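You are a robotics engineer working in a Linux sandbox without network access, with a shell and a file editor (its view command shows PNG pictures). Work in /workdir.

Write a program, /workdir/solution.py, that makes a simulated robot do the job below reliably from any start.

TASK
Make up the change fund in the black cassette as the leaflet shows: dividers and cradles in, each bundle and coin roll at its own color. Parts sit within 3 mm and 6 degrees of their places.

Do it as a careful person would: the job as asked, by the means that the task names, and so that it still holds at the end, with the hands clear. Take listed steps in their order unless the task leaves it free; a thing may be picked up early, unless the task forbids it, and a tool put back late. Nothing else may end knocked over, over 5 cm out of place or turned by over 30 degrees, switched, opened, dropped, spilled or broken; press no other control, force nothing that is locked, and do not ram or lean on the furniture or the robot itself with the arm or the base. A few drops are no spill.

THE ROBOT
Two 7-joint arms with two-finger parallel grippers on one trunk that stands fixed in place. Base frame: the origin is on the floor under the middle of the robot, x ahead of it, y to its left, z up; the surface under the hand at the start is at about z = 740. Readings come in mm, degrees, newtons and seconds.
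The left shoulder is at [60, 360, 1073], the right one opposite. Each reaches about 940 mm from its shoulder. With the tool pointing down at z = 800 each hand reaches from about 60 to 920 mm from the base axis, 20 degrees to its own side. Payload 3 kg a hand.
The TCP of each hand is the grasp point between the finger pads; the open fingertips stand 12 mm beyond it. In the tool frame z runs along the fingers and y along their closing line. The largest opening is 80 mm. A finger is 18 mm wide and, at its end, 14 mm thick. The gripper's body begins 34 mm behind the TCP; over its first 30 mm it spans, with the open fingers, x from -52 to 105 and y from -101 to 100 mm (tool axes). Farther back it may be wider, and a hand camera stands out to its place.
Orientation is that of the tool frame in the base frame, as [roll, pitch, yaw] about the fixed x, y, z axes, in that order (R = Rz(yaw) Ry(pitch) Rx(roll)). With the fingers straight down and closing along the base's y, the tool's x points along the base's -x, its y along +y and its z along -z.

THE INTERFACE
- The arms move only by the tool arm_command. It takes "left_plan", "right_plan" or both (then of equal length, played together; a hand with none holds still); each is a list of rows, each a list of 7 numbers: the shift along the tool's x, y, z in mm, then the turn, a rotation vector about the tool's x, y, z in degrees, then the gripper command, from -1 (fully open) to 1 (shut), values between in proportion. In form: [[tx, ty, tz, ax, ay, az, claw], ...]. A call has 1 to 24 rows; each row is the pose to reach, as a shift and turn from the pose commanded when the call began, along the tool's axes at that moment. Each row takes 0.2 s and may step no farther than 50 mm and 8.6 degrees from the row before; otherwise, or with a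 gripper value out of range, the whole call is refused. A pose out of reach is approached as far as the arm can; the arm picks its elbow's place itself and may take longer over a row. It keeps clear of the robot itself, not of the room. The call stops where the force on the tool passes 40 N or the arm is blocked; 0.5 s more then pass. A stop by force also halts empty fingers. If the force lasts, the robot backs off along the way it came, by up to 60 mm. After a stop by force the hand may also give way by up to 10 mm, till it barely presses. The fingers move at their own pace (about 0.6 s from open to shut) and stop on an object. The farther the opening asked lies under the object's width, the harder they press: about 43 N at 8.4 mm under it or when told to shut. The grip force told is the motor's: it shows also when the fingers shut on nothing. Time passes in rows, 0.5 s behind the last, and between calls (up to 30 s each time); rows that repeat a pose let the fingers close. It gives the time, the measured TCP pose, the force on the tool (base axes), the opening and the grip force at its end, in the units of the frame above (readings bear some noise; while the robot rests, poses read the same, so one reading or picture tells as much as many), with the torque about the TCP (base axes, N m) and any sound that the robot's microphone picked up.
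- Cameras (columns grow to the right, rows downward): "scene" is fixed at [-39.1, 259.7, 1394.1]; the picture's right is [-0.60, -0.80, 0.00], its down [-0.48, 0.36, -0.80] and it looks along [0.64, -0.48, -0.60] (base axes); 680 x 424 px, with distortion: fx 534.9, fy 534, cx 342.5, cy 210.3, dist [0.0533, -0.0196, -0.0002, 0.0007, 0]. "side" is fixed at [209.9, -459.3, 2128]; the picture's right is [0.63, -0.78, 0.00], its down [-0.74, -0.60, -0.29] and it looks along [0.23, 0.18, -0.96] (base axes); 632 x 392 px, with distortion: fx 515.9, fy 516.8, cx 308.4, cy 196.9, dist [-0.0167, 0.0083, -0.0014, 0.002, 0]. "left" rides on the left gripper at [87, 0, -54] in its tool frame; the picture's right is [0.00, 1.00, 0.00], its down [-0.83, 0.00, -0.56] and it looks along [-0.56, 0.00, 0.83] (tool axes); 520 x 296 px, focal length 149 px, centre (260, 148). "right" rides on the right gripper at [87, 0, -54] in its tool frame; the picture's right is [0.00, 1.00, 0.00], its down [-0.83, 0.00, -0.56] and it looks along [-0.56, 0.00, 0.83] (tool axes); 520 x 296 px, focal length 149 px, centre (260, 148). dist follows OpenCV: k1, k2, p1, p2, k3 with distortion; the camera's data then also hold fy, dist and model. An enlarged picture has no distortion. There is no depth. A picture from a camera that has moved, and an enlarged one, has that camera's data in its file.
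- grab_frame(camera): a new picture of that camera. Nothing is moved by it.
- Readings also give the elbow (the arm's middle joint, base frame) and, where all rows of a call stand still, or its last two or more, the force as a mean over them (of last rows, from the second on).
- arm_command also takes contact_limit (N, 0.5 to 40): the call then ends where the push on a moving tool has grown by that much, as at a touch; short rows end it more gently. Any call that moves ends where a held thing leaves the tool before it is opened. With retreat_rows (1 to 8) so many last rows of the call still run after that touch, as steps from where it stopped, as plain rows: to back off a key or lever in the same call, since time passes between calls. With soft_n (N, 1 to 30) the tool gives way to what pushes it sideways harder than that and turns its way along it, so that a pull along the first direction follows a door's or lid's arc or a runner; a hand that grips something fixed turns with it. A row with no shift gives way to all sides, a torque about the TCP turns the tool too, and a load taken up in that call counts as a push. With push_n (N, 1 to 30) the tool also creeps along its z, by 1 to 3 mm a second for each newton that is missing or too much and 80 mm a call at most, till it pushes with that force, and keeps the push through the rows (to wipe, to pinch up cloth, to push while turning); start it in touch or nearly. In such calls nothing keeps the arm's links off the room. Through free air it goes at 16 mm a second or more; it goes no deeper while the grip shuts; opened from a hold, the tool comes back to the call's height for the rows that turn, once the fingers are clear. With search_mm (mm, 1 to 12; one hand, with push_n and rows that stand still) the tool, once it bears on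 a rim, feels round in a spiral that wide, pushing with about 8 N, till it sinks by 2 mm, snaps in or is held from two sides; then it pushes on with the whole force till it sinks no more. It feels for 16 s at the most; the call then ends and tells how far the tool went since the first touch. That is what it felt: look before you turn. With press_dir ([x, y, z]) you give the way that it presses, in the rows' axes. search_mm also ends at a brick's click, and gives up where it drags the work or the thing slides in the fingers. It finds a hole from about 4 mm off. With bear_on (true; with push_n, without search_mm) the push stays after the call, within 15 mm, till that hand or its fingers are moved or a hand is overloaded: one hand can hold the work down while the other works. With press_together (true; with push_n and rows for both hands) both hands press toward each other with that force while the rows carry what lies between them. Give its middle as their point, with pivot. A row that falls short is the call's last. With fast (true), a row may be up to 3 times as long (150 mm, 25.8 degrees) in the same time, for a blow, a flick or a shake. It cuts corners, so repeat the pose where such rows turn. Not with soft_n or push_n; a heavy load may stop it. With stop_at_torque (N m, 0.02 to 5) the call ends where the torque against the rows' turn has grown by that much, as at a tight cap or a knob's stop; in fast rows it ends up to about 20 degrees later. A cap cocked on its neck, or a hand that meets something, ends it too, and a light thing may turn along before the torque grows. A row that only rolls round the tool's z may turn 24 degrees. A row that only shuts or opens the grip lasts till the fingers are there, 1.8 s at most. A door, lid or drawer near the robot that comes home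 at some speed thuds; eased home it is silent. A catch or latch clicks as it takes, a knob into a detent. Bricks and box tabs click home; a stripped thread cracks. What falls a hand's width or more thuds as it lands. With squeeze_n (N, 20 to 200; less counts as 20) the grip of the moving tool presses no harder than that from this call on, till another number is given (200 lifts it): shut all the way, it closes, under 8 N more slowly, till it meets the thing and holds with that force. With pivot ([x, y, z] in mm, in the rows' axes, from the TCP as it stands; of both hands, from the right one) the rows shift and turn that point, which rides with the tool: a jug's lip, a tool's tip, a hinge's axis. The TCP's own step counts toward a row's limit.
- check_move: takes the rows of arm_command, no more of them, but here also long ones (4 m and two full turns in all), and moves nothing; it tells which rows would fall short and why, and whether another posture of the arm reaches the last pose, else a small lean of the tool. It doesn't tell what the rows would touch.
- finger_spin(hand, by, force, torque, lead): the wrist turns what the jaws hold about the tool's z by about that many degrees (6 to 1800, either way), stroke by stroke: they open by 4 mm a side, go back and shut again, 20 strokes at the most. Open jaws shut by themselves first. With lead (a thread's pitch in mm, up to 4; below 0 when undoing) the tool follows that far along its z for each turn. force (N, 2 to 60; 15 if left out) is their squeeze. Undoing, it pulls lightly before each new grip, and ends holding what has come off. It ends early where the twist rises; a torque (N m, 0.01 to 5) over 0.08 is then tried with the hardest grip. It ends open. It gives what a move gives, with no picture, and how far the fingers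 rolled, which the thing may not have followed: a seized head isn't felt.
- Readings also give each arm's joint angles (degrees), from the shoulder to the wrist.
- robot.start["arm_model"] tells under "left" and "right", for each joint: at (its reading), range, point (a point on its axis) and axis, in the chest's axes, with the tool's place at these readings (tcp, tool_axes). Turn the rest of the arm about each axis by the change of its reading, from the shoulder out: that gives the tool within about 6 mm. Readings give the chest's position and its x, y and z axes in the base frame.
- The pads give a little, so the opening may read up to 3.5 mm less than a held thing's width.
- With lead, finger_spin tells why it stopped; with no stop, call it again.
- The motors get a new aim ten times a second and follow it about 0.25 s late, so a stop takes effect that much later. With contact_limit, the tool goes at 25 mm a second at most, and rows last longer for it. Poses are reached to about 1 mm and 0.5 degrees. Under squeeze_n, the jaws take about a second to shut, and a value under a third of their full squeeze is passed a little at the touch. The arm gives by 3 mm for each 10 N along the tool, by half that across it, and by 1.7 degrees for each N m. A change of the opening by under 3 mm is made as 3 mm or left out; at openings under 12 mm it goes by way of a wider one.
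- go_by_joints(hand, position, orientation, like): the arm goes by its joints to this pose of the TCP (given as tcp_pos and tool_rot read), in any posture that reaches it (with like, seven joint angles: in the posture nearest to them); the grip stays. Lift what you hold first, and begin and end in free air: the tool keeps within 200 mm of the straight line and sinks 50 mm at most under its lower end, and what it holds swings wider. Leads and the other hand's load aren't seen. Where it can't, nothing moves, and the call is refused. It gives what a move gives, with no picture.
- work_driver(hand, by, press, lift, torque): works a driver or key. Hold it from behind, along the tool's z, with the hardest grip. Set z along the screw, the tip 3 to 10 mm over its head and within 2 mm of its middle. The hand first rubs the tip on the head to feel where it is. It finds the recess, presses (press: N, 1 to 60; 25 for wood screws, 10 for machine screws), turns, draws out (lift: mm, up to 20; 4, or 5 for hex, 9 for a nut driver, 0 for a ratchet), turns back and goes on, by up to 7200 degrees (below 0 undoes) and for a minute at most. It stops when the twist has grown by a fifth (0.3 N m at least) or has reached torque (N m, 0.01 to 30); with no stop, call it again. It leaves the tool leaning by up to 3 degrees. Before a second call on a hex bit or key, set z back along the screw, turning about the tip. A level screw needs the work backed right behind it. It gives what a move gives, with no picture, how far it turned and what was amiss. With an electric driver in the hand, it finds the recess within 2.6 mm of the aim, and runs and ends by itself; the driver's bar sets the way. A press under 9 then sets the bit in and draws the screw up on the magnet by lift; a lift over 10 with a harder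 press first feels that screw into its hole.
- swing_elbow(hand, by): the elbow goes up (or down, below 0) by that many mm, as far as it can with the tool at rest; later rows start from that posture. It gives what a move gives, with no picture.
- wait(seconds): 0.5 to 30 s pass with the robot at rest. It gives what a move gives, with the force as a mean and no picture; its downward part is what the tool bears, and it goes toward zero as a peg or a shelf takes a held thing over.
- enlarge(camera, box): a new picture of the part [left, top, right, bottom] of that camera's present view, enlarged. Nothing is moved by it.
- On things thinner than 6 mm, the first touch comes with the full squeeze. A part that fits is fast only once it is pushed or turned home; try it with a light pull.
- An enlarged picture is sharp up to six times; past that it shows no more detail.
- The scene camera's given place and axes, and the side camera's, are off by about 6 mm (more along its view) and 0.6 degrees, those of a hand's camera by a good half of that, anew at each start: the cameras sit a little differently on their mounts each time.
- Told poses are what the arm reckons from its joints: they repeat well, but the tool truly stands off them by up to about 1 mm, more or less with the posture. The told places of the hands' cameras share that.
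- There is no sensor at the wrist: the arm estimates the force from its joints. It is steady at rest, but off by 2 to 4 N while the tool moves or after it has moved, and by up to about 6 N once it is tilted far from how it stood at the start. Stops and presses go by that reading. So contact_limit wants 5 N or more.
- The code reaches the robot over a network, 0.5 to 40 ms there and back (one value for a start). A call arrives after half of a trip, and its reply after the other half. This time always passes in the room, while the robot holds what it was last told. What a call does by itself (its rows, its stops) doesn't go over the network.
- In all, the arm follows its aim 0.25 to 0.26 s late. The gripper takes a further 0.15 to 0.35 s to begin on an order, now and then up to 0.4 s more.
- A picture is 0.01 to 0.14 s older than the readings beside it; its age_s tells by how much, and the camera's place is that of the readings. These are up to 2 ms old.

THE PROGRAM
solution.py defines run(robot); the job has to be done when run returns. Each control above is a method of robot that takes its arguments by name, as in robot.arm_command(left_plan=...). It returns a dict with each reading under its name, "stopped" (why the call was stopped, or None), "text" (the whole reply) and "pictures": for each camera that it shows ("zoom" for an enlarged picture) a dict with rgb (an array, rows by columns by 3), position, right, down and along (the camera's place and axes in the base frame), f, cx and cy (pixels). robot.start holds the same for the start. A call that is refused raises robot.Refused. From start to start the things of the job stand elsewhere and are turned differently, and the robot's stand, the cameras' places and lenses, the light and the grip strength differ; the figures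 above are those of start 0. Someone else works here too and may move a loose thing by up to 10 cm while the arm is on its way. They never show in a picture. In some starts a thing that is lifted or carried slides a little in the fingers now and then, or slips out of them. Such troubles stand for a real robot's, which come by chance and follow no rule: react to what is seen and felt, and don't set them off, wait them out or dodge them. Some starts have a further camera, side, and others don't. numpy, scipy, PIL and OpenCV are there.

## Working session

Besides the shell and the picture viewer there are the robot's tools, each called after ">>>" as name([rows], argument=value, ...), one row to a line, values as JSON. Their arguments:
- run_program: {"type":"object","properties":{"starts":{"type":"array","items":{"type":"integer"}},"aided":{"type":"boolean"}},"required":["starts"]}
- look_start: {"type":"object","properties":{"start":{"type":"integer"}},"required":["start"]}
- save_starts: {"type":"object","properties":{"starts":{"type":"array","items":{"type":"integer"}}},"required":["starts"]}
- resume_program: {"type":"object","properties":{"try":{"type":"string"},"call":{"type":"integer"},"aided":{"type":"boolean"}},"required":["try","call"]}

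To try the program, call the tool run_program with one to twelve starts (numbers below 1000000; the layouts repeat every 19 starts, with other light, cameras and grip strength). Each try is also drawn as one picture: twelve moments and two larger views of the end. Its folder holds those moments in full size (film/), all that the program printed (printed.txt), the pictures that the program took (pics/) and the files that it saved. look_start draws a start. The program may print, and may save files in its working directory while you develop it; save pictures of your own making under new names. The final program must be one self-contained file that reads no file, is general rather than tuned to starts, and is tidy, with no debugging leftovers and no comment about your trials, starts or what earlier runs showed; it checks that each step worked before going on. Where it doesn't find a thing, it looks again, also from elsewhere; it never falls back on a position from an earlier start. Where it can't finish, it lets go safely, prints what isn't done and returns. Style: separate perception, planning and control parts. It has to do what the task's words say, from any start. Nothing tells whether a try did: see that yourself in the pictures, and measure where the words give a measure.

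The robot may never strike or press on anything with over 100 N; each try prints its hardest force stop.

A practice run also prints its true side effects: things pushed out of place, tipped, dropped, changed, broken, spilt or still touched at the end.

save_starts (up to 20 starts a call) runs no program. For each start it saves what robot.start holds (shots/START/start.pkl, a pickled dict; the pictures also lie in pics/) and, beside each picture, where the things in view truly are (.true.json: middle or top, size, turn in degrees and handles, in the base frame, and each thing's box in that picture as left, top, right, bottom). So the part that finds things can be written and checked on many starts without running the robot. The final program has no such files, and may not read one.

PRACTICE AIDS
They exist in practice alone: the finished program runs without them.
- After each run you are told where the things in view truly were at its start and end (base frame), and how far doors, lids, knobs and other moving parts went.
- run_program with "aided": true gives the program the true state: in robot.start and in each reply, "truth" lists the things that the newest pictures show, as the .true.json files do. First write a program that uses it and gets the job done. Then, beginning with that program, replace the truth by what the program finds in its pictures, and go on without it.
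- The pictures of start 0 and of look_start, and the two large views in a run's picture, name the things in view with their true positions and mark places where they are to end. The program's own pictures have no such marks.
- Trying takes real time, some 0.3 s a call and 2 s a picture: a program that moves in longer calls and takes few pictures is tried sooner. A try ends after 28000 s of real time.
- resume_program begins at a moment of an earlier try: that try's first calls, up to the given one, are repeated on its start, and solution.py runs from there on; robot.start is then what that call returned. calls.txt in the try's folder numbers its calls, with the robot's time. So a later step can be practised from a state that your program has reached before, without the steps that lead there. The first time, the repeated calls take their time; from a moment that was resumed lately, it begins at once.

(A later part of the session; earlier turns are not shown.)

```bash
cd /workdir && sed -n 1,400p src/3_perception.py
```

```text
# ======================================================================================
# Perception
# ======================================================================================

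EDGE_BINS = 8
BLUR_GAMMA = 1.6
NARROW, WIDE = (1.8, 1.2, 0.8, 0.6), (4, 2.5, 1.5, 1.0, 0.6)  # how far a fit looks for edges, round by round
FOUND, CLEAR, SURE, FLAWLESS = 0.55, 0.7, 0.8, 0.92  # qualities of a fit
SEARCH_RADIUS = 170.0
LONGEST_PATCH = 240.0  # of one color, that parts can make
TOLERANCES = {"divider": 3.0, "cradle": 3.0, "roll": 3.0, "bundle": 2.2}  # only a bundle has play in its seat


@dataclass
class Camera:
    """What has been learnt about a hand camera: how it truly sits, and how it renders the table."""
    table_color: np.ndarray = None
    mount_error: np.ndarray = field(default_factory=pose)


class View:
    """A picture of a hand camera, with the state of that hand."""

    def __init__(self, picture, camera, tool, opening):
        self.rgb = np.asarray(picture["rgb"], np.float32)
        self.camera, self.tool, self.opening = camera, tool, opening
        self.told = pose_from_axes(picture["position"],
                                   np.column_stack([picture["right"], picture["down"], picture["along"]]))
        self.focal = picture["f"]
        self.centre = np.array([picture["cx"], picture["cy"]]) - 0.5
        self.extent = np.array(self.rgb.shape[1::-1])
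        self.index = log.pictures  #dbg

    @property
    def frame(self):
        return self.told @ self.camera.mount_error

    @property
    def eye(self):
        return self.frame[:3, 3]

    def pixels(self, in_camera):
        return self.centre + self.focal * in_camera[..., :2] / np.maximum(in_camera[..., 2:], 1.0)

    def placed(self, points):
        return transform(inverse(self.frame), points)

    def rays(self, pixels):
        return np.column_stack([(pixels - self.centre) / self.focal, np.ones(len(pixels))]) @ self.frame[:3, :3].T

    def on_plane(self, pixels, z):
        rays = self.rays(pixels)
        return self.eye + rays * ((z - self.eye[2]) / np.minimum(rays[:, 2:], -1e-3))

    def lookup(self, in_camera):
        """Row and column of each point, and whether the picture shows it unless another thing hides it."""
        whole, depth = np.rint(self.pixels(in_camera)).astype(np.int32), in_camera[..., 2]
        columns = np.clip(whole[..., 0], 0, self.extent[0] - 1)
        rows = np.clip(whole[..., 1], 0, self.extent[1] - 1)
        return rows, columns, (depth > 15) & (depth < self.open_depths[rows, columns])

    @cached_property
    def open_depths(self):
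        """For each pixel, how far the view is free of the hand itself."""
        depths = np.zeros(self.rgb.shape[:2], np.float32)
        depths[3:-3, 3:-3] = np.inf
        for corners in [*finger_boxes(self.opening), HAND_BODY[0]]:
            placed = self.placed(transform(self.tool, box_corners(corners + [[-1.5, -1.5, -1.5], [1.5, 1.5, 2.0]])))
            outline = cv2.convexHull(np.clip(self.pixels(placed), -2e4, 2e4).astype(np.int32))
            covered = cv2.fillConvexPoly(np.zeros(depths.shape, np.uint8), outline, 1) > 0
            depths[covered] = np.minimum(depths[covered], placed[:, 2].min())
        return depths

    @cached_property
    def open_area(self):
        return np.isinf(self.open_depths)

    @cached_property
    def labels(self):
        """Masks of the materials, judged against the color of the table."""
        relative = (cv2.GaussianBlur(self.rgb, (0, 0), 0.8) + 1) / self.camera.table_color
        hue, saturation, value = cv2.split(cv2.cvtColor(relative.astype(np.float32), cv2.COLOR_RGB2HSV))
        smooth = np.log(cv2.GaussianBlur(relative, (0, 0), 1.0))
        warm, cool = smooth[..., 0] - smooth[..., 1], smooth[..., 2] - smooth[..., 1]
        vivid = (saturation > 0.42) & (value > 0.25)
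        nearest = np.abs(wrapped(hue[..., None] - np.array(list(HUES.values()), np.float32)))
        tinted = (saturation > 0.3) & (value > 0.2)
        labels = {color: grown(tinted & (nearest.argmin(2) == i) & (nearest[..., i] < 22))
                  for i, color in enumerate(COLORS)}
        labels["vivid"] = vivid
        labels["dark"] = ~vivid & (value < 0.62)
        labels["grey"] = ~vivid & (cool > 0.06) & (cool < 0.25) & (warm < 0) & (warm > -0.15) & (value > 0.42)
        labels["paper"] = ~vivid & (warm < -0.02) & (cool < 0.06) & (value > 0.4)
        labels["white"] = ~vivid & (value > 1.1)
        labels["table"] = (np.abs(warm) < 0.03) & (np.abs(cool) < 0.05) & (value > 0.6) & (value < 1.3)
        return labels

    @cached_property
    def table_area(self):
        """The part of the picture that the table top and the things on it take up."""
        bare = (self.labels["table"] & self.open_area).astype(np.uint8)
        bare = cv2.morphologyEx(bare, cv2.MORPH_OPEN, np.ones((7, 7), np.uint8))
        count, patches, stats, _ = cv2.connectedComponentsWithStats(bare)
        area = np.zeros_like(bare)
        if count < 2:
            return area == 0
        sizes = stats[1:, cv2.CC_STAT_AREA]
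        large = np.isin(patches, 1 + np.flatnonzero(sizes >= 0.2 * sizes.max())).astype(np.uint8)
        cv2.fillConvexPoly(area, cv2.convexHull(cv2.findNonZero(large)), 1)
        return cv2.erode(area, np.ones((5, 5), np.uint8)).astype(bool)

    @cached_property
    def light(self):
        """The picture on a scale of brightness on which blur does not shift an edge."""
        return (self.rgb + 1) ** BLUR_GAMMA

    @cached_property
    def edge_threshold(self):
        """The least step, in grey levels per pixel, that stands out from the grain."""
        smooth = cv2.GaussianBlur(self.rgb, (0, 0), 1.0)
        return max(0.9, 2.6 * float(np.median(np.linalg.norm(smooth[:, 2:] - smooth[:, :-2], axis=2))) / 2)

    @cached_property
    def edge_distances(self):
        """For each direction of an edge, the distance in pixels to the nearest such edge."""
        smooth = cv2.GaussianBlur(self.rgb, (0, 0), 0.9)
        dx, dy = (cv2.Sobel(smooth, cv2.CV_32F, *order) for order in ((1, 0), (0, 1)))
        strongest = (dx * dx + dy * dy).argmax(2)[..., None]
        dx, dy = (np.take_along_axis(slope, strongest, 2)[..., 0] for slope in (dx, dy))
        level = 80 * self.edge_threshold
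        edges = cv2.Canny((10 * dx).astype(np.int16), (10 * dy).astype(np.int16), level, 1.8 * level, L2gradient=True)
        angle = np.arctan2(dx, -dy) / np.pi * EDGE_BINS
        maps = []
        for k in range(EDGE_BINS):
            alike = np.abs((angle - k + EDGE_BINS / 2) % EDGE_BINS - EDGE_BINS / 2) < 1.0
            maps.append(cv2.distanceTransform((~((edges > 0) & alike)).astype(np.uint8), cv2.DIST_L2, 3))
        return np.array(maps)


def grown(mask):
    return cv2.dilate(mask.astype(np.uint8), cv2.getStructuringElement(cv2.MORPH_CROSS, (3, 3))) > 0


def measure_table_color(view):
    """The commonest color where the picture shows the plane of the table before the robot."""
    points = grid(np.arange(380, 780, 8), np.arange(-560, 380, 8), [TABLE_Z])
    rows, columns, seen = view.lookup(view.placed(points))
    colors = view.rgb[rows[seen], columns[seen]] + 1
    typical = np.median(colors, 0)
    return np.median(colors[np.abs(np.log(colors / typical)).max(1) < 0.25], 0)


def hidden_by(things, points, eye):
    hidden = np.zeros(len(points), bool)
    for thing in things:
        back = inverse(thing.frame)
        hidden |= blocked(transform(back, points), transform(back, eye), thing.shape.boxes, -0.3)
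    return hidden


def free_depths(view, things, shunned):
    """For each pixel, how far the view is free of these things; zero where it shows one with the shunned look."""
    columns, rows = np.meshgrid(*(np.arange(0, length, 3) + 1 for length in view.extent))
    rays = view.rays(np.column_stack([columns.ravel(), rows.ravel()]))
    depths, alike = np.full(len(rays), np.inf), np.zeros(len(rays), bool)
    for thing in things:
        back = inverse(thing.frame)
        eye, local = transform(back, view.eye), rays @ back[:3, :3].T
        met = np.flatnonzero(entry_shares(eye, local, thing.shape.bounds, 0) < depths)
        own = entry_shares(eye, local[met], thing.shape.boxes, -0.3)
        alike[met[own < depths[met]]] = thing.shape.look == shunned
        depths[met] = np.minimum(depths[met], own)
    return np.where(alike, 0, depths).reshape(rows.shape).repeat(3, 0).repeat(3, 1)


# ---- Matching a model's edges with a picture's ---------------------------------------

@dataclass
class Matches:
    """Edge points of a shape that the view shows, and the picture's edges that were found near some of them."""
    view: View
    visible: np.ndarray   # indices into the shape's edges
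    found: np.ndarray
    points: np.ndarray
    normals: np.ndarray   # in the picture
    outward: np.ndarray   # on the outline 1 or -1, as the normal points; elsewhere 0
    targets: np.ndarray


def steps_across(view, pixels, normals, reach):
    """Which of the pixels have a step in color within reach along their normal, and how far along."""
    offsets = np.arange(-np.ceil(reach.max()) - 3, np.ceil(reach.max()) + 3.5, 0.5)
    strips = pixels[:, None, None] + offsets[:, None, None] * normals[:, None, None]
    strips = strips + np.arange(-2, 3)[:, None] * (normals[:, ::-1] * [1, -1])[:, None, None]
    colors = cv2.remap(view.light, strips.astype(np.float32).reshape(len(pixels), -1, 2), None, cv2.INTER_CUBIC,
                       borderMode=cv2.BORDER_REPLICATE).reshape(len(pixels), len(offsets), 5, 3).mean(2)
    taps = np.arange(-4, 5, dtype=np.float32)
    taps = taps * np.exp(-taps ** 2 / 4)
    slope = np.linalg.norm(cv2.filter2D(colors, -1, 2 * taps[None] / (taps @ np.arange(-4, 5))), axis=2)
    left, middle, right, offsets = slope[:, :-2], slope[:, 1:-1], slope[:, 2:], offsets[1:-1]
    step = middle / BLUR_GAMMA / np.maximum(colors[:, 1:-1].mean(2), 1) ** (1 - 1 / BLUR_GAMMA)
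    peaks = (middle >= left) & (middle > right) & (step > view.edge_threshold) & (np.abs(offsets) <= reach)
    appeal = peaks * np.sqrt(step) * np.exp(-(offsets / reach) ** 2)
    found = np.flatnonzero(appeal.max(1) > 0)
    best = appeal.argmax(1)[found]
    left, middle, right = left[found, best], middle[found, best], right[found, best]
    return found, offsets[best] + 0.25 * (left - right) / (left - 2 * middle + right)


def match_edges(view, shape, frame, reach, things):
    """Looks across each visible edge, as far as reach (mm), for the step in color that it makes."""
    edges, local = shape.edges, inverse(view.frame) @ frame
    eye = inverse(local)[:3, 3]
    placed = transform(local, edges.points)
    pixels = view.pixels(placed)
    resolved = shape.is_bold | (view.focal > 0.7 * placed[:, 2])
    visible = np.flatnonzero(edges.facing(eye) & view.lookup(placed)[2] & resolved)
    if shape.kind != "roll":
        visible = visible[~blocked(edges.points[visible], eye, shape.boxes, -0.6)]
    visible = visible[~hidden_by(things, transform(frame, edges.points[visible]), view.eye)]
    pixels, placed = pixels[visible], placed[visible]

    def in_picture(directions):
        return unit(view.pixels(placed + 0.1 * directions @ local[:3, :3].T) - pixels)

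    normals = in_picture(edges.directions[visible])[:, ::-1] * [-1, 1]
    outward = np.sign((in_picture(edges.normals[visible].sum(1)) * normals).sum(1)) * edges.outlining(eye)[visible]
    found, across = np.zeros(0, int), np.zeros(0)
    if len(visible):
        found, across = steps_across(view, pixels, normals, np.clip(reach * view.focal / placed[:, 2:], 1.3, 20))
    return Matches(view, visible, visible[found], edges.points[visible[found]], normals[found], outward[found],
                   pixels[found] + across[:, None] * normals[found])


def edge_residuals(matches, frame):
    """The misses in pixels, their slopes by the thing's and by the camera's pose, and the pixels to a mm."""
    view = matches.view
    arms = matches.points @ frame[:3, :3].T
    placed = transform(inverse(view.frame), arms + frame[:3, 3])
    misses = ((view.pixels(placed) - matches.targets) * matches.normals).sum(1)
    scale = view.focal / placed[:, 2]
    sideways = (matches.normals * placed[:, :2]).sum(1) / placed[:, 2]
    by_point = scale[:, None] * np.column_stack([matches.normals, -sideways])
    by_base = by_point @ view.frame[:3, :3].T
    by_thing = np.hstack([by_base, np.radians(np.cross(arms, by_base))])
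    by_camera = -np.hstack([by_point, np.radians(np.cross(placed, by_point))])
    return misses, by_thing, by_camera, scale


def robust_weights(misses, scale, reach):
    return 1 / (1 + (misses / np.maximum(0.35 * reach * scale, 0.35)) ** 2)


def separation(shape, frames, other):
    """How far the shape's ends and sides lie apart in two poses, whichever way round it is turned."""
    frames = np.asarray(frames)
    axes = [0] if shape.kind == "roll" else [0, 1, 2]
    spans, others = (f[..., :3, axes] * shape.size[axes] / 2 for f in (frames, other))
    turned = np.minimum(np.linalg.norm(spans - others, axis=-2), np.linalg.norm(spans + others, axis=-2))
    return np.linalg.norm(frames[..., :3, 3] - other[:3, 3], axis=-1) + turned.max(-1)


@dataclass
class Prior:
    """How far a pose may stray from its guess: spreads in mm and degrees along the given axes."""
    spread: tuple
    axes: np.ndarray = field(default_factory=lambda: np.eye(3))


ON_SUPPORT = Prior((15, 15, 1.5, 0.7, 0.7, 10))
STANDING = Prior((1.5, 1.5, 1, 0.2, 0.2, 0.3))
IN_SLOT = Prior((1, 1, 0.5, 0.3, 0.3, 0.3))
RESTING = Prior((15, 15, 2, 2, 2, 10))
ANYHOW = Prior((15, 15, 15, 15, 15, 15))


@dataclass
class Fit:
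    frame: np.ndarray
    support: float    # the share of its edges that the pictures bear out
    evidence: float   # their number, against that of the others
    color: float

    @property
    def quality(self):
        return self.support * min(1.0, self.color + 0.2)


def better(*fits):
    return max((fit for fit in fits if fit), key=lambda fit: fit.quality, default=None)


def best_proven(fits):
    return max(fits, key=lambda fit: fit.evidence, default=None)


def favored(expected, rival, margin=0.1):
    """The expected fit, unless its rival is better by this margin."""
    return rival if rival and rival.quality > max(expected.support, FOUND) + margin else expected


def is_found(fit):
    return fit is not None and fit.quality >= FOUND


class Matcher:
    """Rates and refines poses of one shape by some views, with other things standing about."""

    def __init__(self, views, shape, things=(), apart=False, balanced=True):
        """With apart, the shape is not looked for in front of things that look like it.

        With balanced, its few short edges count as much as its long ones, and both have to show.
        """
        self.views, self.shape, self.things, self.balanced = views, shape, things, balanced
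        self.depths = [free_depths(view, things, shape.look if apart else None) for view in views]

    # ---- Many poses at once ----

    def sights(self, frames, points):
        """For each view: the poses and the points in its axes, its eye in the shape's, the pixels, and which show."""
        for view, depths in zip(self.views, self.depths):
            local = (inverse(view.frame) @ frames).astype(np.float32)
            placed = points.astype(np.float32) @ local[:, :3, :3].transpose(0, 2, 1) + local[:, None, :3, 3]
            eyes = -np.einsum("kji,kj->ki", local[:, :3, :3], local[:, :3, 3])
            rows, columns, seen = view.lookup(placed)
            yield view, local, placed, eyes, (rows, columns), seen & (placed[..., 2] < depths[rows, columns] + 4)

    def color_agreement(self, frames):
        """For each pose, the share of the shape's surface that shows its own material; its own color has to show."""
        shape, agreed, shown, facing_most = self.shape, 0, 0, 1e-6
        for view, _, _, eyes, (rows, columns), seen in self.sights(frames, shape.spots):
            facing = np.maximum((unit(eyes[:, None] - shape.spots) * shape.spot_normals).sum(2) - 0.15, 0)
            agrees = [view.labels[label][rows[:, i], columns[:, i]] for i, label in enumerate(shape.spot_labels)]
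            agreed += np.stack(agrees, 1) * facing * seen
            shown += facing * seen
            facing_most += facing.sum(1)
        own = np.array(shape.spot_labels) == shape.look
        telling = (agreed[:, own].sum(1) + 0.1) / (shown[:, own].sum(1) + 0.1)
        return np.minimum(agreed.sum(1) / np.maximum(shown.sum(1), 0.35 * facing_most), 2 * telling)

    def edge_agreement(self, frames, reach):
        """For each pose, how near the shape's bold edges come to edges of the pictures; reach is in mm."""
        edges, near, shown, facing_most = self.shape.bold, 0, 0, 1e-6
        for view, local, placed, eyes, (rows, columns), seen in self.sights(frames, edges.points):
            along = edges.directions.astype(np.float32) @ local[:, :3, :3].transpose(0, 2, 1)
            slope = along[..., :2] * placed[..., 2:] - placed[..., :2] * along[..., 2:]
            bins = np.rint(np.arctan2(slope[..., 1], slope[..., 0]) / np.pi * EDGE_BINS).astype(np.int32) % EDGE_BINS
            facing = edges.facing(eyes)
            radius = np.maximum(reach * view.focal / np.maximum(placed[..., 2], 1.0), 2.0)
            near += (np.maximum(1 - view.edge_distances[bins, rows, columns] / radius, 0) * facing * seen).sum(1)
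            shown += (facing * seen).sum(1)
            facing_most += facing.sum(1)
        return near / np.maximum(shown, 0.45 * facing_most)

    def most_promising(self, frames, reach, count):
        """The poses that suit the pictures best, no two of them alike."""
        def in_batches(rate, *arguments):
            return np.concatenate([rate(frames[i:i + 3000], *arguments) for i in range(0, len(frames), 3000)])

        colors = in_batches(self.color_agreement) if len(frames) else np.zeros(1)
        keep = np.flatnonzero(colors >= max(0.6 * colors.max(), 0.2))
        keep = keep[np.argsort(-colors[keep], kind="stable")[:60000]]
        if not len(keep):
            return []
        frames, chosen = frames[keep], []
        scores = in_batches(self.edge_agreement, reach) * (0.5 + colors[keep])
        while len(chosen) < count and scores.max() > 0:
            chosen.append(frames[scores.argmax()])
            scores[separation(self.shape, frames, chosen[-1]) < 1.2 * reach] = 0
        return chosen

    # ---- One pose ----

    def rate(self, found, frame, halo):
        """How well the pictures bear the pose out."""
        lengthwise = (np.abs(self.shape.edges.directions[:, 0]) > 0.9) & self.balanced
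        hits, tried = np.zeros(2), np.zeros(2)
        for matches in found:
            misses, _, _, scale = edge_residuals(matches, frame)
            close = np.abs(misses + halo * matches.outward) < np.maximum(0.4 * scale, 0.7)
            hits += np.bincount(lengthwise[matches.found[close]], minlength=2)
            tried += np.bincount(lengthwise[matches.visible], minlength=2)
        support = np.average(hits / np.maximum(tried, (12 if self.balanced else 35, 25)), weights=(1, lengthwise.any()))
        return Fit(frame, support, hits.sum() - 0.8 * (tried - hits).sum(), self.color_agreement(frame[None])[0])

    def fit(self, guess, prior, reaches):
        """Moves the guess till the shape's edges lie on those of the pictures."""
        axes = np.eye(7)
        axes[:6, :6] = np.kron(np.eye(2), prior.axes)
        stiffness = axes @ np.diag(1 / np.square((*prior.spread, 0.35))) @ axes.T
        frame, halo = guess, 0.0  # the halo is how many pixels wider than it is the outline shows
        for reach in reaches:
            found = [match_edges(view, self.shape, frame, reach, self.things) for view in self.views]
            for _ in range(2):
                normal, pull = stiffness.copy(), stiffness @ np.append(departure(frame, guess), halo)
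                for matches in found:
                    misses, slopes, _, scale = edge_residuals(matches, frame)
                    misses, slopes = misses + halo * matches.outward, np.column_stack([slopes, matches.outward])
                    weights = robust_weights(misses, scale, reach) / max(1.0, reach) ** 2
```

```bash
cd /workdir && sed -n 401,790p src/3_perception.py
```

```text
                    normal += slopes.T @ (slopes * weights[:, None])
                    pull += slopes.T @ (misses * weights)
                step = -np.linalg.solve(normal, pull)
                frame, halo = nudged(frame, step), np.clip(halo + step[6], -0.4, 0.4)
        return self.rate(found, frame, halo)

    def fits(self, guesses, prior):
        return [self.fit(guess, prior, reaches) for guess in guesses for reaches in (NARROW, WIDE)]

    def refit(self, guess, prior):
        """The best fit near the guess; a long part also gets tries farther along itself."""
        fit = better(*self.fits([guess], prior))
        if fit.quality < FLAWLESS:
            rival = better(*(self.fit(fit.frame @ pose(X * x), prior, NARROW) for x in (-9, -6, -3, 3, 6, 9)))
            fit = rival if rival.quality > fit.quality + 0.03 else fit
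        return fit

    def best_fit(self, frames, prior, reach, count):
        """The best of the fits that begin at the most promising of these poses and run into nothing; or None."""
        fit = better(*filter(self.has_room, self.fits(self.most_promising(frames, reach, count), prior)))
        return fit and better(fit, *filter(self.has_room, [self.refit(fit.frame, prior)]))

    def has_room(self, fit):
        solids = [thing for thing in self.things if thing.shape.kind != "rack"]
        core = transform(fit.frame, self.shape.core)
        return core[:, 2].min() > TABLE_Z - 12 and (distance_inside(core, solids) > 2).mean() < 0.08

    # ---- A pose of any kind ----

    def hull(self, middle, radius):
        """The places around the middle that all views allow for the shape's material, and some show it at."""
        reach = np.arange(-radius, radius, 5.0)
        cells = grid(middle[0] + reach, middle[1] + reach, np.arange(TABLE_Z + 5, TABLE_Z + 115, 5))
        shown, denied = 0, 0
        for view, _, _, _, pixels, seen in self.sights(np.eye(4)[None], cells):
            material = cv2.dilate(view.labels[self.shape.look].astype(np.uint8), np.ones((3, 3)))[pixels] > 0
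            shown, denied = shown + (seen & material)[0], denied + (seen & ~material)[0]
        return cells[(shown >= min(2, len(self.views))) & (denied == 0)]

    def explore(self, middle, radius):
        """The best fit of the shape lying anyhow around the middle, bred from random poses; or None."""
        cells, chance = self.hull(middle, radius), np.random.default_rng(0)
        if not len(cells):
            return None
        frames = tumbled(cells[chance.integers(len(cells), size=60000)], chance)
        for reach in (14, 11, 8, 6, 4.5):
            leaders = self.most_promising(over_table(self.shape, frames), reach, 30)
            if not leaders:
                return None
            frames = np.concatenate([leaders, jolted(self.shape, np.repeat(leaders, 400, 0), 0.6 * reach, chance)])
        fit = self.best_fit(over_table(self.shape, frames), ANYHOW, 3.5, 8)
        return fit and self.right_way_up(fit)

    def right_way_up(self, fit):
        """Top and bottom have nearly the same outline; of the two, this gives the one that explains more edges."""
        rivals = [fit.frame @ pose(Z * z, X * 180) for z in (-2, 0, 2) if self.shape.kind in ("divider", "cradle")]
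        fits = [fit, *filter(self.has_room, self.fits(rivals, ANYHOW))]
        log("  way up", [round(fit.evidence) for fit in fits])  #dbg
        return best_proven(fits)


def tumbled(places, chance):
    """Random poses at these places, most of them flat on one side as things come to rest."""
    count = len(places)
    roll = 90 * chance.integers(4, size=count) + chance.uniform(-45, 45, count) * (chance.random(count) < 0.5)
    pitch = chance.normal(0, 1, count) * chance.choice((0, 8, 35), count, p=(0.5, 0.35, 0.15))
    frames = np.tile(np.eye(4), (count, 1, 1))
    angles = np.column_stack([roll, pitch, chance.uniform(0, 360, count)])
    frames[:, :3, :3] = Rotation.from_euler("xyz", angles, degrees=True).as_matrix()
    frames[:, :3, 3] = places + chance.normal(0, 2, (count, 3))
    return frames


def jolted(shape, frames, size, chance):
    """The poses, each changed at random by about this many mm in some of the ways that it can move."""
    count = len(frames)
    spreads = np.append(np.ones(3), np.degrees(2 / shape.size[[2, 0, 0]])) * (1.5, 1, 1, 1, 1, 1) * size
    steps = chance.normal(0, spreads, (count, 6)) * (chance.random((count, 6)) < 0.5)
    steps[:, 3] += 90 * chance.choice(4, count, p=(0.85, 0.05, 0.05, 0.05))
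    changes = np.tile(np.eye(4), (count, 1, 1))
    changes[:, :3, :3], changes[:, :3, 3] = Rotation.from_rotvec(steps[:, 3:], degrees=True).as_matrix(), steps[:, :3]
    return frames @ changes


def over_table(shape, frames):
    """Those of the poses in which the shape does not sink into the table."""
    spans = np.abs(frames[:, 2, :3]) * shape.size / 2
    drop = spans[:, 0] + (np.hypot(spans[:, 1], spans[:, 2]) if shape.kind == "roll" else spans[:, 1] + spans[:, 2])
    return frames[frames[:, 2, 3] - drop > TABLE_Z - 4]


def righted(shape, frame):
    """The same pose, told with the top upward as far as the shape is the same all round."""
    if shape.kind == "roll":
        up = frame[2, :3]
        return frame @ pose(turn=X * np.degrees(np.arctan2(-up[1], up[2])))
    return frame @ pose(turn=X * 180) if shape.kind == "bundle" and frame[2, 2] < -0.2 else frame


def level(frame):
    """The pose set flat on the table."""
    return at_height(pose(frame[:3, 3], Z * heading(frame[:3, 0])), TABLE_Z)


def calibrate(views, shape, seen_at):
    """Finds how the camera sits on its hand from where each view shows one thing; gives the thing's pose."""
    camera, frame = views[0].camera, level(seen_at[0])
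    guess, found = frame, [match_edges(view, shape, own, 1.0, ()) for view, own in zip(views, seen_at)]
    spread = np.concatenate([(30, 30, 1, 0.2, 0.2, 10), (5, 5, 6, 0.45, 0.45, 0.45), np.full(3 * len(views), 0.2)])
    slips = np.zeros((len(views), 3))  # where the arm stands off its readings, view by view
    for reach in (20, 4, 1.5, 1.0, 0.7, 0.5):
        if reach < 2:
            found = [match_edges(view, shape, shifted(frame, slip), reach, ()) for view, slip in zip(views, slips)]
        for _ in range(3):
            state = np.concatenate([departure(frame, guess), offset(np.eye(4), camera.mount_error), slips.ravel()])
            normal, pull = np.diag(1 / spread ** 2), state / spread ** 2
            for i, matches in enumerate(found):
                misses, by_thing, by_camera, scale = edge_residuals(matches, shifted(frame, slips[i]))
                slopes = np.hstack([by_thing, by_camera, np.kron(np.eye(len(views))[i], by_thing[:, :3])])
                weights = 3 * robust_weights(misses, scale, reach)
                normal += slopes.T @ (slopes * weights[:, None])
                pull += slopes.T @ (misses * weights)
            step = -np.linalg.solve(normal, pull)
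            frame = nudged(frame, step[:6])
            camera.mount_error = camera.mount_error @ pose(step[6:9], step[9:12])
            slips += step[12:].reshape(-1, 3)
    return frame


# ---- Finding things ------------------------------------------------------------------

def spread_over(view, label, z, spacing):
    """Places on a grid in the plane at z where the picture shows this material, in a patch that may be a thing's."""
    mask = view.labels[label] & view.open_area & (view.table_area if label == "grey" else True)
    points = view.on_plane(np.column_stack([columns, rows]), z)[:, :2]
    likely = on_table(points)
    if label in COLORS:
        patches = cv2.connectedComponents(mask.astype(np.uint8))[1][rows, columns]
        for patch in np.unique(patches[likely]):
            likely[patches == patch] &= np.ptp(points[patches == patch], axis=0).max() < LONGEST_PATCH
    return np.unique(np.rint(points[likely] / spacing), axis=0) * spacing


def on_table(points):
    return (points[:, 0] > 230) & (points[:, 0] < 1050) & (np.abs(points[:, 1]) < 950)


def laid_out(places, z, headings, rest=np.eye(4)):
    """Every pose with its origin at one of the places, turned to one of the headings."""
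    turns = np.array([pose(turn=Z * angle) @ rest for angle in headings])
    frames = np.repeat(turns[None], len(places), 0)
    frames[:, :, :2, 3] = np.asarray(places).reshape(-1, 1, 2)
    frames[:, :, 2, 3] = z
    return frames.reshape(-1, 4, 4)


def read_colors(views, frame, places):
    """The color that the pictures show at each of these places of the cassette, or None."""
    colors = []
    for place in places:
        points = transform(frame, place + grid((-4, 0, 4), (-5, 0, 5), (0,)))
        votes = np.zeros(len(COLORS))
        for view in views:
            rows, columns, seen = view.lookup(view.placed(points))
            votes += [(view.labels[color][rows, columns] & seen).sum() for color in COLORS]
        colors.append(COLORS[votes.argmax()] if votes.max() >= len(points) / 2 else None)
    return colors


def squared(grip):
    """The hand's pose in a part as shut fingers make it: the pads flat on two faces, the part midway between them."""
    axis = np.abs(grip[:3, 1]).argmax()
    normal = np.eye(3)[axis] * np.sign(grip[axis, 1])
    result = aligning(grip[:3, 1], normal) @ grip
    result[:3, 3] = grip[:3, 3] * (1 - np.abs(normal))
    return result


class Scene:
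    """What is known of the things on the table, kept up to date from the pictures."""

    def __init__(self):
        self.cassette, self.leaflet = Thing(cassette_shape()), Thing(leaflet_shape())
        self.rack = Thing(rack_shape(RACK_SLOTS))
        self.cassette_home = None  # its pose by many views; a hand's camera shows it a little off that
        self.parts = []

    def things(self, without=None):
        everything = (self.cassette, self.leaflet, self.rack, *self.parts)
        return [thing for thing in everything if thing.frame is not None and thing is not without]

    def loose_parts(self):
        return [part for part in self.parts if part.frame is not None and not part.seated]

    def matcher(self, views, thing, apart=False):
        return Matcher(views, thing.shape, self.things(without=thing), apart)

    def place_of(self, part, turn=0):
        return self.cassette.frame @ part.place @ pose(turn=Z * turn)

    def misplacement(self, part, frame):
        """How far the part lies from its place in this pose, in mm and in degrees."""
        place = self.place_of(part)
        axes = [0] if part.shape.kind == "roll" else [0, 1, 2]
        cosines = (frame[:3, axes] * place[:3, axes]).sum(0)
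        cosines[:2] = np.abs(cosines[:2])
        return np.linalg.norm((frame - place)[:3, 3]), np.degrees(np.arccos(np.clip(cosines.min(), -1, 1)))

    def is_in_place(self, part, frame):
        distance, angle = self.misplacement(part, frame)
        return distance < TOLERANCES[part.shape.kind] and angle < 5

    def over_cassette(self, points):
        local = transform(inverse(self.cassette.frame), points)
        return (np.abs(local[..., :2]) < self.cassette.shape.size[:2] / 2).all(-1)

    # ---- The fixed things ----

    def cassette_near(self, view, guess):
        """The best fit of the cassette near the guess; a camera that is told wrongly shows it shifted or scaled."""
        matcher, guess = self.matcher([view], self.cassette), level(guess)
        steps = grid(*2 * [np.arange(-21, 22, 3)], np.arange(-12, 13, 4), [0], [0], np.arange(-3, 4, 1.5))
        frames = np.array([nudged(guess, step) for step in steps])
        guesses = [guess, *matcher.most_promising(frames, 4, 4)]
        return best_proven(matcher.fits(guesses, Prior((15, 15, 6, 0.7, 0.7, 10))))

    def locate_cassette(self, view, guess=None, enough=CLEAR):
        """The cassette's pose as this view shows it, near the guess or else anywhere; or None."""
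        fit = None if guess is None else self.cassette_near(view, guess)
        if fit is None or fit.support < enough:
            places = spread_over(view, "dark", TABLE_Z + CASSETTE_TRAY, 8)
            frames = laid_out(places, TABLE_Z, np.arange(0, 360, 5))
            guesses = Matcher([view], self.cassette.shape).most_promising(frames, 10, 4)
            fit = best_proven(self.cassette_near(view, guess) for guess in guesses)
        log("  locate cassette", show(fit))  #dbg
        return fit.frame if fit is not None and fit.support >= enough and fit.color > 0.5 else None

    def track_cassette(self, views):
        """Finds the cassette as these views show it, where it has stood so far or else wherever it is now."""
        record("cassette", views, self)  #dbg
        fit = best_proven(self.matcher(views, self.cassette).fits([self.cassette_home], STANDING))
        log("  cassette", show(fit, self.cassette_home))  #dbg
        if fit.support >= FOUND and np.linalg.norm((fit.frame - self.cassette_home)[:2, 3]) < 3:
            self.move_cassette(fit.frame)
        else:
            moved_to = self.locate_cassette(views[0], self.cassette_home, SURE)
            self.settle_cassette(self.cassette_home if moved_to is None else level(moved_to))

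    def settle_cassette(self, frame):
        self.cassette_home = frame
        self.move_cassette(frame)

    def move_cassette(self, frame):
        for part in self.parts:
            if part.seated:
                part.frame = frame @ inverse(self.cassette.frame) @ part.frame
        self.cassette.frame = frame

    def find_leaflet(self, views):
        places = self.cassette.position[:2] + grid(np.arange(120, 340, 8), np.arange(-300, 300, 10))
        frames = laid_out(places, TABLE_Z, np.arange(-30, 31, 3), pose(turn=Y * LEAFLET_TILT))
        fit = Matcher(views, self.leaflet.shape).best_fit(frames, Prior((20, 20, 2, 1, 2, 10)), 12, 4)
        log("leaflet", show(fit))  #dbg
        if fit is not None and fit.support >= FOUND:  # its white is no sure sign, as shadows fall on it
            self.leaflet.frame = fit.frame

    def read_plan(self, views):
        """Lists the parts in the leaflet's order, each with the place that the cassette's colors give it."""
        frame = self.cassette.frame
        pockets = read_colors(views, frame, [np.array([x, y, POCKET_FLOOR]) for x, y in POCKETS])
        bays = read_colors(views, frame, [np.array([-91.5, y, CASSETTE_WALL]) for y in BAY_YS])
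        if set(pockets) != set(ROLL_SIZES) or None in bays or len(set(bays)) < len(bays):
            return
        seats = [(divider_shape(), (0, y), BILL_FLOOR) for y in SLOT_YS]
        seats += [(cradle_shape(color), xy, POCKET_FLOOR) for color, xy in zip(pockets, POCKETS)]
        seats += [(roll_shape(color), xy, POCKET_FLOOR + CRADLE_FLOOR) for color, xy in zip(pockets, POCKETS)]
        seats += [(bundle_shape(color), (0, y), BILL_FLOOR) for color, y in zip(bays, BAY_YS)]
        self.parts = [Thing(shape, place=pose((*xy, floor + shape.size[2] / 2))) for shape, xy, floor in seats]

    def infer_rack(self):
        """Puts the rack under the row of dividers and bundles, as long as the parts not yet seen may make it."""
        row = [part for part in self.loose_parts() if part.shape.kind in ("divider", "bundle")]
        if row:
            yaw = np.median([wrapped(2 * heading(part.frame[:3, 0])) / 2 for part in row])
            frame = at_height(pose(np.median([part.position for part in row], 0), Z * yaw), TABLE_Z)
            across = transform(inverse(frame), [part.position for part in row])[:, 1]
            spanned = min(round(np.ptp(across) / RACK_PITCH) + 1, RACK_SLOTS)
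            self.rack = Thing(rack_shape(2 * RACK_SLOTS - spanned), frame @ pose(Y * (across.min() + across.max()) / 2))

    def free_slots(self, part):
        """The poses that a divider or a bundle would have in the rack's slots that no other part fills."""
        if self.rack.frame is None or part.shape.kind not in ("divider", "bundle"):
            return []
        last = (self.rack.shape.size[1] - RACK_PITCH) / 2 - 1
        slots = [self.rack.frame @ pose((0, y, HOLDER_FLOOR + part.shape.size[2] / 2))
                 for y in np.arange(-last, last + 1, RACK_PITCH)]
        others = [other for other in self.loose_parts() if other is not part]
        return [slot for slot in slots if all(np.linalg.norm(other.position - slot[:3, 3]) > 25 for other in others)]

    # ---- The parts ----

    def search(self, part, view):
        """The best fit of a part that stands the right way up anywhere on the table; or None."""
        record("search", [view], self, part)  #dbg
        shape, matcher = part.shape, self.matcher([view], part, apart=True)
        fit = better(*(matcher.fit(slot, IN_SLOT, NARROW) for slot in self.free_slots(part)))
        if not is_found(fit):
            top = TABLE_Z + (0 if shape.kind == "cradle" else HOLDER_FLOOR) + shape.size[2]
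            places = spread_over(view, shape.look, top - (8 if shape.kind == "cradle" else 1), 3)
            tops = np.column_stack([places, np.full(len(places), top - 4)])
            free = ~hidden_by(matcher.things, tops, view.eye) & ~self.over_cassette(tops)
            frames = laid_out(places[free], top - shape.size[2] / 2, np.arange(-90, 90, 400 / shape.size[0]))
            fit = matcher.best_fit(frames, ON_SUPPORT, 5, 6)
        log("survey", part, show(fit), true(part, fit))  #dbg
        return fit

    def track(self, part, views, prior=RESTING):
        """Finds the part anew at its last pose; tells whether it is there."""
        record("track", views, self, part)  #dbg
        matcher = self.matcher(views, part)
        fit = matcher.refit(part.frame, prior)
        if fit.quality < SURE:
            steps = grid(*2 * [np.arange(-15, 16, 2.5)], *3 * [[0]], np.arange(-8, 9, 2))
            fit = favored(fit, matcher.best_fit(np.array([nudged(part.frame, step) for step in steps]), prior, 3, 4))
        log("  track", part, show(fit, part.frame), true(part, fit))  #dbg
        if is_found(fit) and matcher.has_room(fit):
            part.frame = righted(part.shape, fit.frame)
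            return True
        return False

    def confirm(self, part, views):
        """Whether the views show the part in its place."""
        return self.track(part, views) and self.is_in_place(part, part.frame)

    def review(self, views, middle, wanted):
        """Looks for the wanted part around the middle, and for any other there that is no longer as it was."""
        record("review", views, self, wanted, middle)  #dbg
        if self.over_cassette(middle):
            self.track_cassette(views)
        near = [part for part in self.loose_parts()
                if np.linalg.norm((part.position - middle)[:2]) < 60 + part.shape.size[0] / 2]
        doubtful = {part: part.frame for part in near if not self.track(part, views, ANYHOW)}
        for part in doubtful:
            part.lose()
        for part in dict.fromkeys([wanted, *doubtful]):
            if part.frame is None:
                matcher = self.matcher(views, part)
                fit = self.matcher(views, part, apart=True).explore(middle, SEARCH_RADIUS)
                if fit is None or fit.quality < SURE:
                    fit = better(fit, matcher.explore(middle, SEARCH_RADIUS))
                log("  explored", part, show(fit), true(part, fit))  #dbg
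                if part in doubtful:
                    fit = better(fit, matcher.refit(doubtful[part], ANYHOW))
                if is_found(fit):
                    part.frame = righted(part.shape, fit.frame)

    def examine(self, part, views):
        """Checks a new find by close views, which also tell its top from its bottom."""
        record("examine", views, self, part)  #dbg
        if self.track(part, views, ANYHOW):
            matcher = self.matcher(views, part)
            part.frame = matcher.right_way_up(matcher.fit(part.frame, ANYHOW, NARROW)).frame
            log("  examined", part, euler(part.frame), true(part, part.frame))  #dbg
        else:
            part.frame = None

    def track_in_hand(self, part, view, grip):
        """The hand's pose in the held part, which may have slid between the pads since it was grip; or None."""
        record("hand", [view], self, part, grip)  #dbg
        matcher = Matcher([view], part.shape, balanced=part.shape.kind != "roll")  # the fingers hide a roll's sides
        prior, back = Prior((6, 0.7, 4, 0.2, 6, 0.4), view.tool[:3, :3]), inverse(squared(grip))

        def after_slide(reach, *ranges):
            frames = np.array([view.tool @ pose((x, 0, z), Y * pitch) @ back for x, z, pitch in grid(*ranges)])
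            return matcher.best_fit(frames, prior, reach, 6)

        fit = better(*matcher.fits([view.tool @ back], prior))
        if fit.quality < FLAWLESS:
            fit = favored(fit, after_slide(2, np.arange(-9, 10, 1.5), range(-7, 10), range(-8, 9)), 0.03)
        if fit.quality < SURE:
            fit = favored(fit, after_slide(3, range(-24, 25, 3), range(-8, 19, 2), np.arange(-30, 31, 2.5)))
        log("  in hand", round(fit.quality, 2), offset(np.eye(4), inverse(view.tool) @ fit.frame @ squared(grip)).round(1), true(part, fit))  #dbg
        return inverse(fit.frame) @ view.tool if is_found(fit) else None
```

```bash
cd /workdir && ls runs | tail -12; cat odd.py l.sh fin.py; cat dbg.py
```

```text
021_start3992
021_start3993
021_start3996
021_start3999
021_start4003
021_start4005
022_start4180
022_start4183
022_start4186
022_start4189
022_start4192
022_start4195
# prints the unusual lines of runs' logs
import sys,re,glob,numpy as np
for run in sorted(sum((glob.glob(f"runs/{a}" if "start" in a else f"runs/{a}*") for a in sys.argv[1:]),[])):
    print('#####',run); cur=''; said=False
    for l in open(run+'/log.txt'):
        l=re.sub(r' +',' ',l.strip()).replace('[ ','['); l=re.sub(r'the force on the tool changed by as much.*','contact',l); l=re.sub(r' s=[\d.]+| e=-?\d+','',l)
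        w=l.split()
        if len(w)<2: continue
        if w[1]=='==': cur=l; said=False; continue
        q=re.search(r'q=([\d.]+)',l); q=float(q.group(1)) if q else None
        e=re.search(r'ERR \[([^]]*)\]',l); e=np.abs(np.array(e.group(1).split(),float)).max() if e else 0
        nums=lambda i:np.array(re.findall(r'\[([^]]*)\]',l)[i].split(),float)
        k=w[1]; odd=k in('SETBACK','DROP','explored','examined','handover','set','push','astray','way','MOVED','RECHECK')
        if k=='stop:': odd='contact' not in l
        if k=='leaflet': odd=q is None or q<.7
        if k=='cassette': odd=q is not None and (np.abs(nums(0)[:3]).max()>2.5)
        if k=='survey': odd=(q is None or q<.6 or e>4) and cur==''
        if k=='track': odd=q<.62 or e>2.5
        if k=='in': odd=float(w[3])<.55 or e>2.5 or np.abs(nums(0)).max()>3
        if k=='pick': odd=float(w[w.index('cost')+1])>2.5
        if k=='sunk': odd=abs(nums(0)[2])>2
        if k in('result','FINAL'): odd=nums(0)[0]>2.2 or nums(0)[1]>4
        if odd:
            if not said and cur: print(cur); said=True
            print('  ',l[:150])
#!/bin/bash
# l.sh run t0 t1 [exclude]
awk -v a=${2:-0} -v b=${3:-99999} '$1>=a && $1<=b' runs/$1/log.txt | grep -v -E "settle|way up|  cassette q=0.[6-9]${4:+|$4}" | sed -e 's/the force on the tool changed by as much.*miss/contact/' -e 's/stopped in //' -e 's/  */ /g' -e 's/\[ /[/g' -e 's/ s=[0-9.]*//' | cut -c1-${W:-150}
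import sys,glob,pickle,numpy as np
np.set_printoptions(precision=2,suppress=True,linewidth=200)
NOM={'one':(0,118.5),'five':(0,89.5),'ten':(0,60.5),'twenty':(0,31.5),'red':(-48.5,-27),'penny':(-48.5,-27),'blue':(-48.5,-95),'nickel':(-48.5,-95),'green':(48.5,-27),'dime':(48.5,-27),'orange':(48.5,-95),'quarter':(48.5,-95)}
R={}
for run in sorted(sum((glob.glob(f'runs/{a}*') for a in sys.argv[1:]),[])):
    with open(run+'/cases.pkl','rb') as f:
        while True:
            try: c=pickle.load(f)
            except EOFError: break
    T=c['truth']
    cas=[t for t in T if 'cassette' in t['name']]
    if not cas: continue
    o=np.array(cas[0]['centre'][:2])
    for t in T:
        k=t['name'].split()[0]
        if k in NOM and 'rest' not in t['name']: R.setdefault(t['name'],[]).append(np.array(t['centre'][:2])-o-NOM[k])
        if t['name']=='bill divider':
            d=np.array(t['centre'][:2])-o; R.setdefault(t['name'],[]).append(d-(0,min((46,75,104),key=lambda y:abs(y-d[1]))))
for k,v in R.items():
    v=np.array(v); d=np.linalg.norm(v,axis=1); print(f'{k:22}',len(v),'mean',v.mean(0),'std',v.std(0),'min',v.min(0),'max',v.max(0),'worst',np.sort(d)[-3:])


import pickle as _pickle
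np.set_printoptions(precision=2, suppress=True, linewidth=220, legacy='1.25')
def log(*a):
    line = ' '.join([f"{log.time:6.1f}", *[str(round(float(x), 2) if isinstance(x, (float, np.floating)) else np.array(x) if isinstance(x, tuple) else x) for x in a]])
    if log.recording:
        with open('log.txt', 'a') as f: f.write(line + '\n')
    else: print(line)
log.time = 0
log.pictures = -2
log.recording = True
def euler(fr): return np.r_[fr[:3,3],Rotation.from_matrix(fr[:3,:3]).as_euler('xyz',degrees=True)].round(1)
def show(fit, ref=None):
    return fit and f"q={fit.quality:.2f} s={fit.support:.2f} c={fit.color:.2f} e={fit.evidence:.0f} {euler(fit.frame) if ref is None else departure(fit.frame, ref).round(1)}"
def _describe(t):
    return dict(kind=t.shape.kind, color=t.shape.color, size=t.shape.size, frame=t.frame, place=t.place, seated=t.seated)
def record(tag, views, scene, part=None, extra=None):
    if not log.recording: return
    with open('cases.pkl', 'ab') as f:
        _pickle.dump(dict(tag=tag, t=log.time, truth=log.truth, extra=extra, views=[dict(picture=v.index, told=v.told, tool=v.tool, opening=v.opening,
                          mount_error=v.camera.mount_error, table=v.camera.table_color) for v in views],
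                          part=None if part is None else scene.parts.index(part), parts=[_describe(p) for p in scene.parts],
                          fixed=[_describe(t) for t in (scene.cassette, scene.leaflet, scene.rack)]), f)
log.truth = []
def _reply(reply):
    log.time = reply.get("t", log.time)
    truth = reply.get("truth")
    if truth:
        log.truth = truth if isinstance(truth, list) else truth.get("things", truth)
        if not hasattr(log, "said"): log.said = True; log("TRUTHFORMAT", str(truth)[:300])
log.reply = _reply
NAMES = {"red roll": "penny", "blue roll": "nickel", "green roll": "dime", "orange roll": "quarter", "divider": "bill divider", "blue bundle": "one dollar",
         "red bundle": "five dollar", "yellow bundle": "ten dollar", "purple bundle": "twenty dollar"}
def true(part, fit):
    """the fit against the truth"""
    if not log.truth or fit is None: return ""
    frame = getattr(fit, "frame", fit)
    key = NAMES.get(str(part), f"{part.shape.color} coin cradle")
    ts = [t for t in log.truth if isinstance(t, dict) and t.get("name", "").startswith(key)]
    if not ts: return "T?"
    t = min(ts, key=lambda t: np.linalg.norm(frame[:3, 3] - t["centre"]))
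    return f"ERR {(frame[:3, 3] - t['centre']).round(1)} yaw {wrapped(2 * (heading(frame[:3, 0]) - t.get('yaw', 0))) / 2:.0f} tilt {t.get('tilt')}"
```

```bash
cd /workdir && python3 odd.py 022_start4189 | cut -c1-150; cat runs/022_start4189/printed.txt
```

```text
##### runs/022_start4189
   50.9 survey orange roll q=0.92 c=1.00 [701. -483.3 757.3 0. 0. 3.4] ERR [-7. 0.7 0.3] yaw 89 tilt 90
   60.0 survey divider q=0.75 c=1.00 [517.5 87.4 766.5 0. -0.1 4.5] ERR [-2.5 4.4 -0.5] yaw 2 tilt 0
88.3 == divider
   100.8 DROP test divider [608.06 -55.98 854.77]
   101.5 SETBACK test drop
   118.8 way up [918, 584, 584, 583, 586, 234, 155]
   118.8 explored divider q=0.92 c=1.00 [563. -16.4 761.2 -25.8 0.1 3.4] ERR [-1. 0.6 -0.8] yaw 0 tilt 26
   146.2 way up [1209, 738, 728, 732, 728, 414, 724]
   146.2 examined divider [563.9 -15.4 761.8 -25.5 0.1 3.1] ERR [-0.1 1.6 -0.2] yaw 0 tilt 26
   146.2 pick left [0. 0. 12.11] [0. 0. -1.] cost 6.0 opening 70.39
   162.7 astray [1.45 -6.81 -1.86 0.87 -0.51 0.72] F [2.6 -14.9 -2.9]
   165.9 astray [-1.55 6.96 2.4 -1.06 0.52 -0.87] F [0.1 1.1 -1.3]
   165.9 SETBACK the fingers missed it
   179.9 way up [524, 760, 758, 755, 758, 399, 763]
   179.9 explored divider q=0.78 c=1.00 [564.5 -30. 762.1 -0.2 -0. 179.4] ERR [-0.5 1. 0.1] yaw -1 tilt 0
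   209.4 way up [1185, 736, 743, 738, 745, 738, 749]
   209.4 examined divider [564.7 -30. 762.1 -0.2 -0.1 179.3] ERR [-0.3 1. 0.1] yaw -1 tilt 0
   209.4 pick left [64. -0. 21.] [-0. 0. -1.] cost 8.0 opening 28.0
   229.4 sunk [0.29 -0.16 36.1 -0. 0. 0.12]
465.1 == blue bundle
   481.3 DROP test blue bundle [579.05 33.94 869.24]
   482.0 SETBACK test drop
   494.9 way up [617]
   494.9 explored blue bundle q=0.83 c=1.00 [548.4 98.5 793.3 -179.7 0.1 2.3] ERR [-0.6 1.5 0.3] yaw 0 tilt 0
   515.4 way up [726]
   515.4 examined blue bundle [548.1 98. 792.9 0.2 0.2 2.2] ERR [-0.9 1. -0.1] yaw 0 tilt 0
   535.6 astray [-0.33 -0.65 -3.96 0.17 -0.38 0.27] F [1.7 0.9 4.5]
541.0 == red bundle
   554.2 DROP test red bundle [624.21 -81.55 870.74]
   554.9 SETBACK test drop
   559.5 astray [0.8 0.1 4.1 0.4 -0.1 0. ] F [1.7 0.5 -0.6]
   572.2 way up [498]
   572.2 explored red bundle q=0.93 c=0.96 [607.4 6.3 759.4 90.7 -11.5 -179.1] ERR [-1.6 0.3 -1.6] yaw -0 tilt 90
   593.0 way up [753]
   593.0 examined red bundle [608. 7.1 760.5 90.2 -11.3 -179.4] ERR [-1. 1.1 -0.5] yaw -0 tilt 90
   593.0 push [515.43 6.15 783.83] [601.43 7.03 783.83]
   630.4 way up [841]
   630.4 explored red bundle q=0.96 c=1.00 [655. 6.9 756.1 89.9 -7.9 -179.8] ERR [-1. 1.9 0.1] yaw 0 tilt 90
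   648.4 way up [767]
   648.4 examined red bundle [654.9 6.7 755.4 89.8 -7.9 -179.8] ERR [-1.1 1.7 -0.6] yaw 0 tilt 90
   648.4 push [555.93 6.32 774.43] [593.93 6.46 774.43]
   685.5 way up [763]
   685.5 explored red bundle q=0.92 c=1.00 [663.1 7.2 745.6 90.2 -0.2 -179.8] ERR [-0.9 1.2 0.6] yaw 0 tilt 90
   703.7 way up [786]
   703.7 examined red bundle [663.3 7.1 745.3 89.8 -0.1 -179.8] ERR [-0.7 1.1 0.3] yaw 0 tilt 90
   703.7 SETBACK there is no room to take it
761.8 == red bundle
   776.4 way up [890]
   776.4 explored red bundle q=0.97 c=1.00 [663.2 7.1 745.4 -90. 0.1 0.2] ERR [-0.8 1.1 0.4] yaw 0 tilt 90
   794.1 way up [752]
   794.1 examined red bundle [663.1 7. 745. -89.9 0.1 0.2] ERR [-0.9 1. 0. ] yaw 0 tilt 90
   794.1 SETBACK there is no room to take it
813.9 == red bundle
   837.2 way up [853]
   837.2 explored red bundle q=0.95 c=1.00 [663.1 7. 745.6 -90.1 0.2 0.2] ERR [-0.9 1. 0.6] yaw 0 tilt 90
   854.8 way up [795]
   854.8 examined red bundle [663. 7. 745.3 -89.8 0.2 0.2] ERR [-1. 1. 0.3] yaw 0 tilt 90
   854.8 SETBACK there is no room to take it
854.8 == red bundle
   873.5 way up [876]
   873.5 explored red bundle q=0.96 c=1.00 [663.2 7.2 745.1 90.1 -0.1 -179.7] ERR [-0.8 1.2 0.1] yaw 0 tilt 90
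   890.9 way up [727]
   890.9 examined red bundle [663. 7.1 744.8 90. -0.2 -179.8] ERR [-1. 1.1 -0.2] yaw 0 tilt 90
   890.9 SETBACK there is no room to take it
The divider: test drop.
The divider: the fingers missed it.
The blue bundle: test drop.
The red bundle: test drop.
The red bundle: there is no room to take it.
The red bundle: there is no room to take it.
The red bundle: there is no room to take it.
The red bundle: there is no room to take it.
Not done: red bundle.
```

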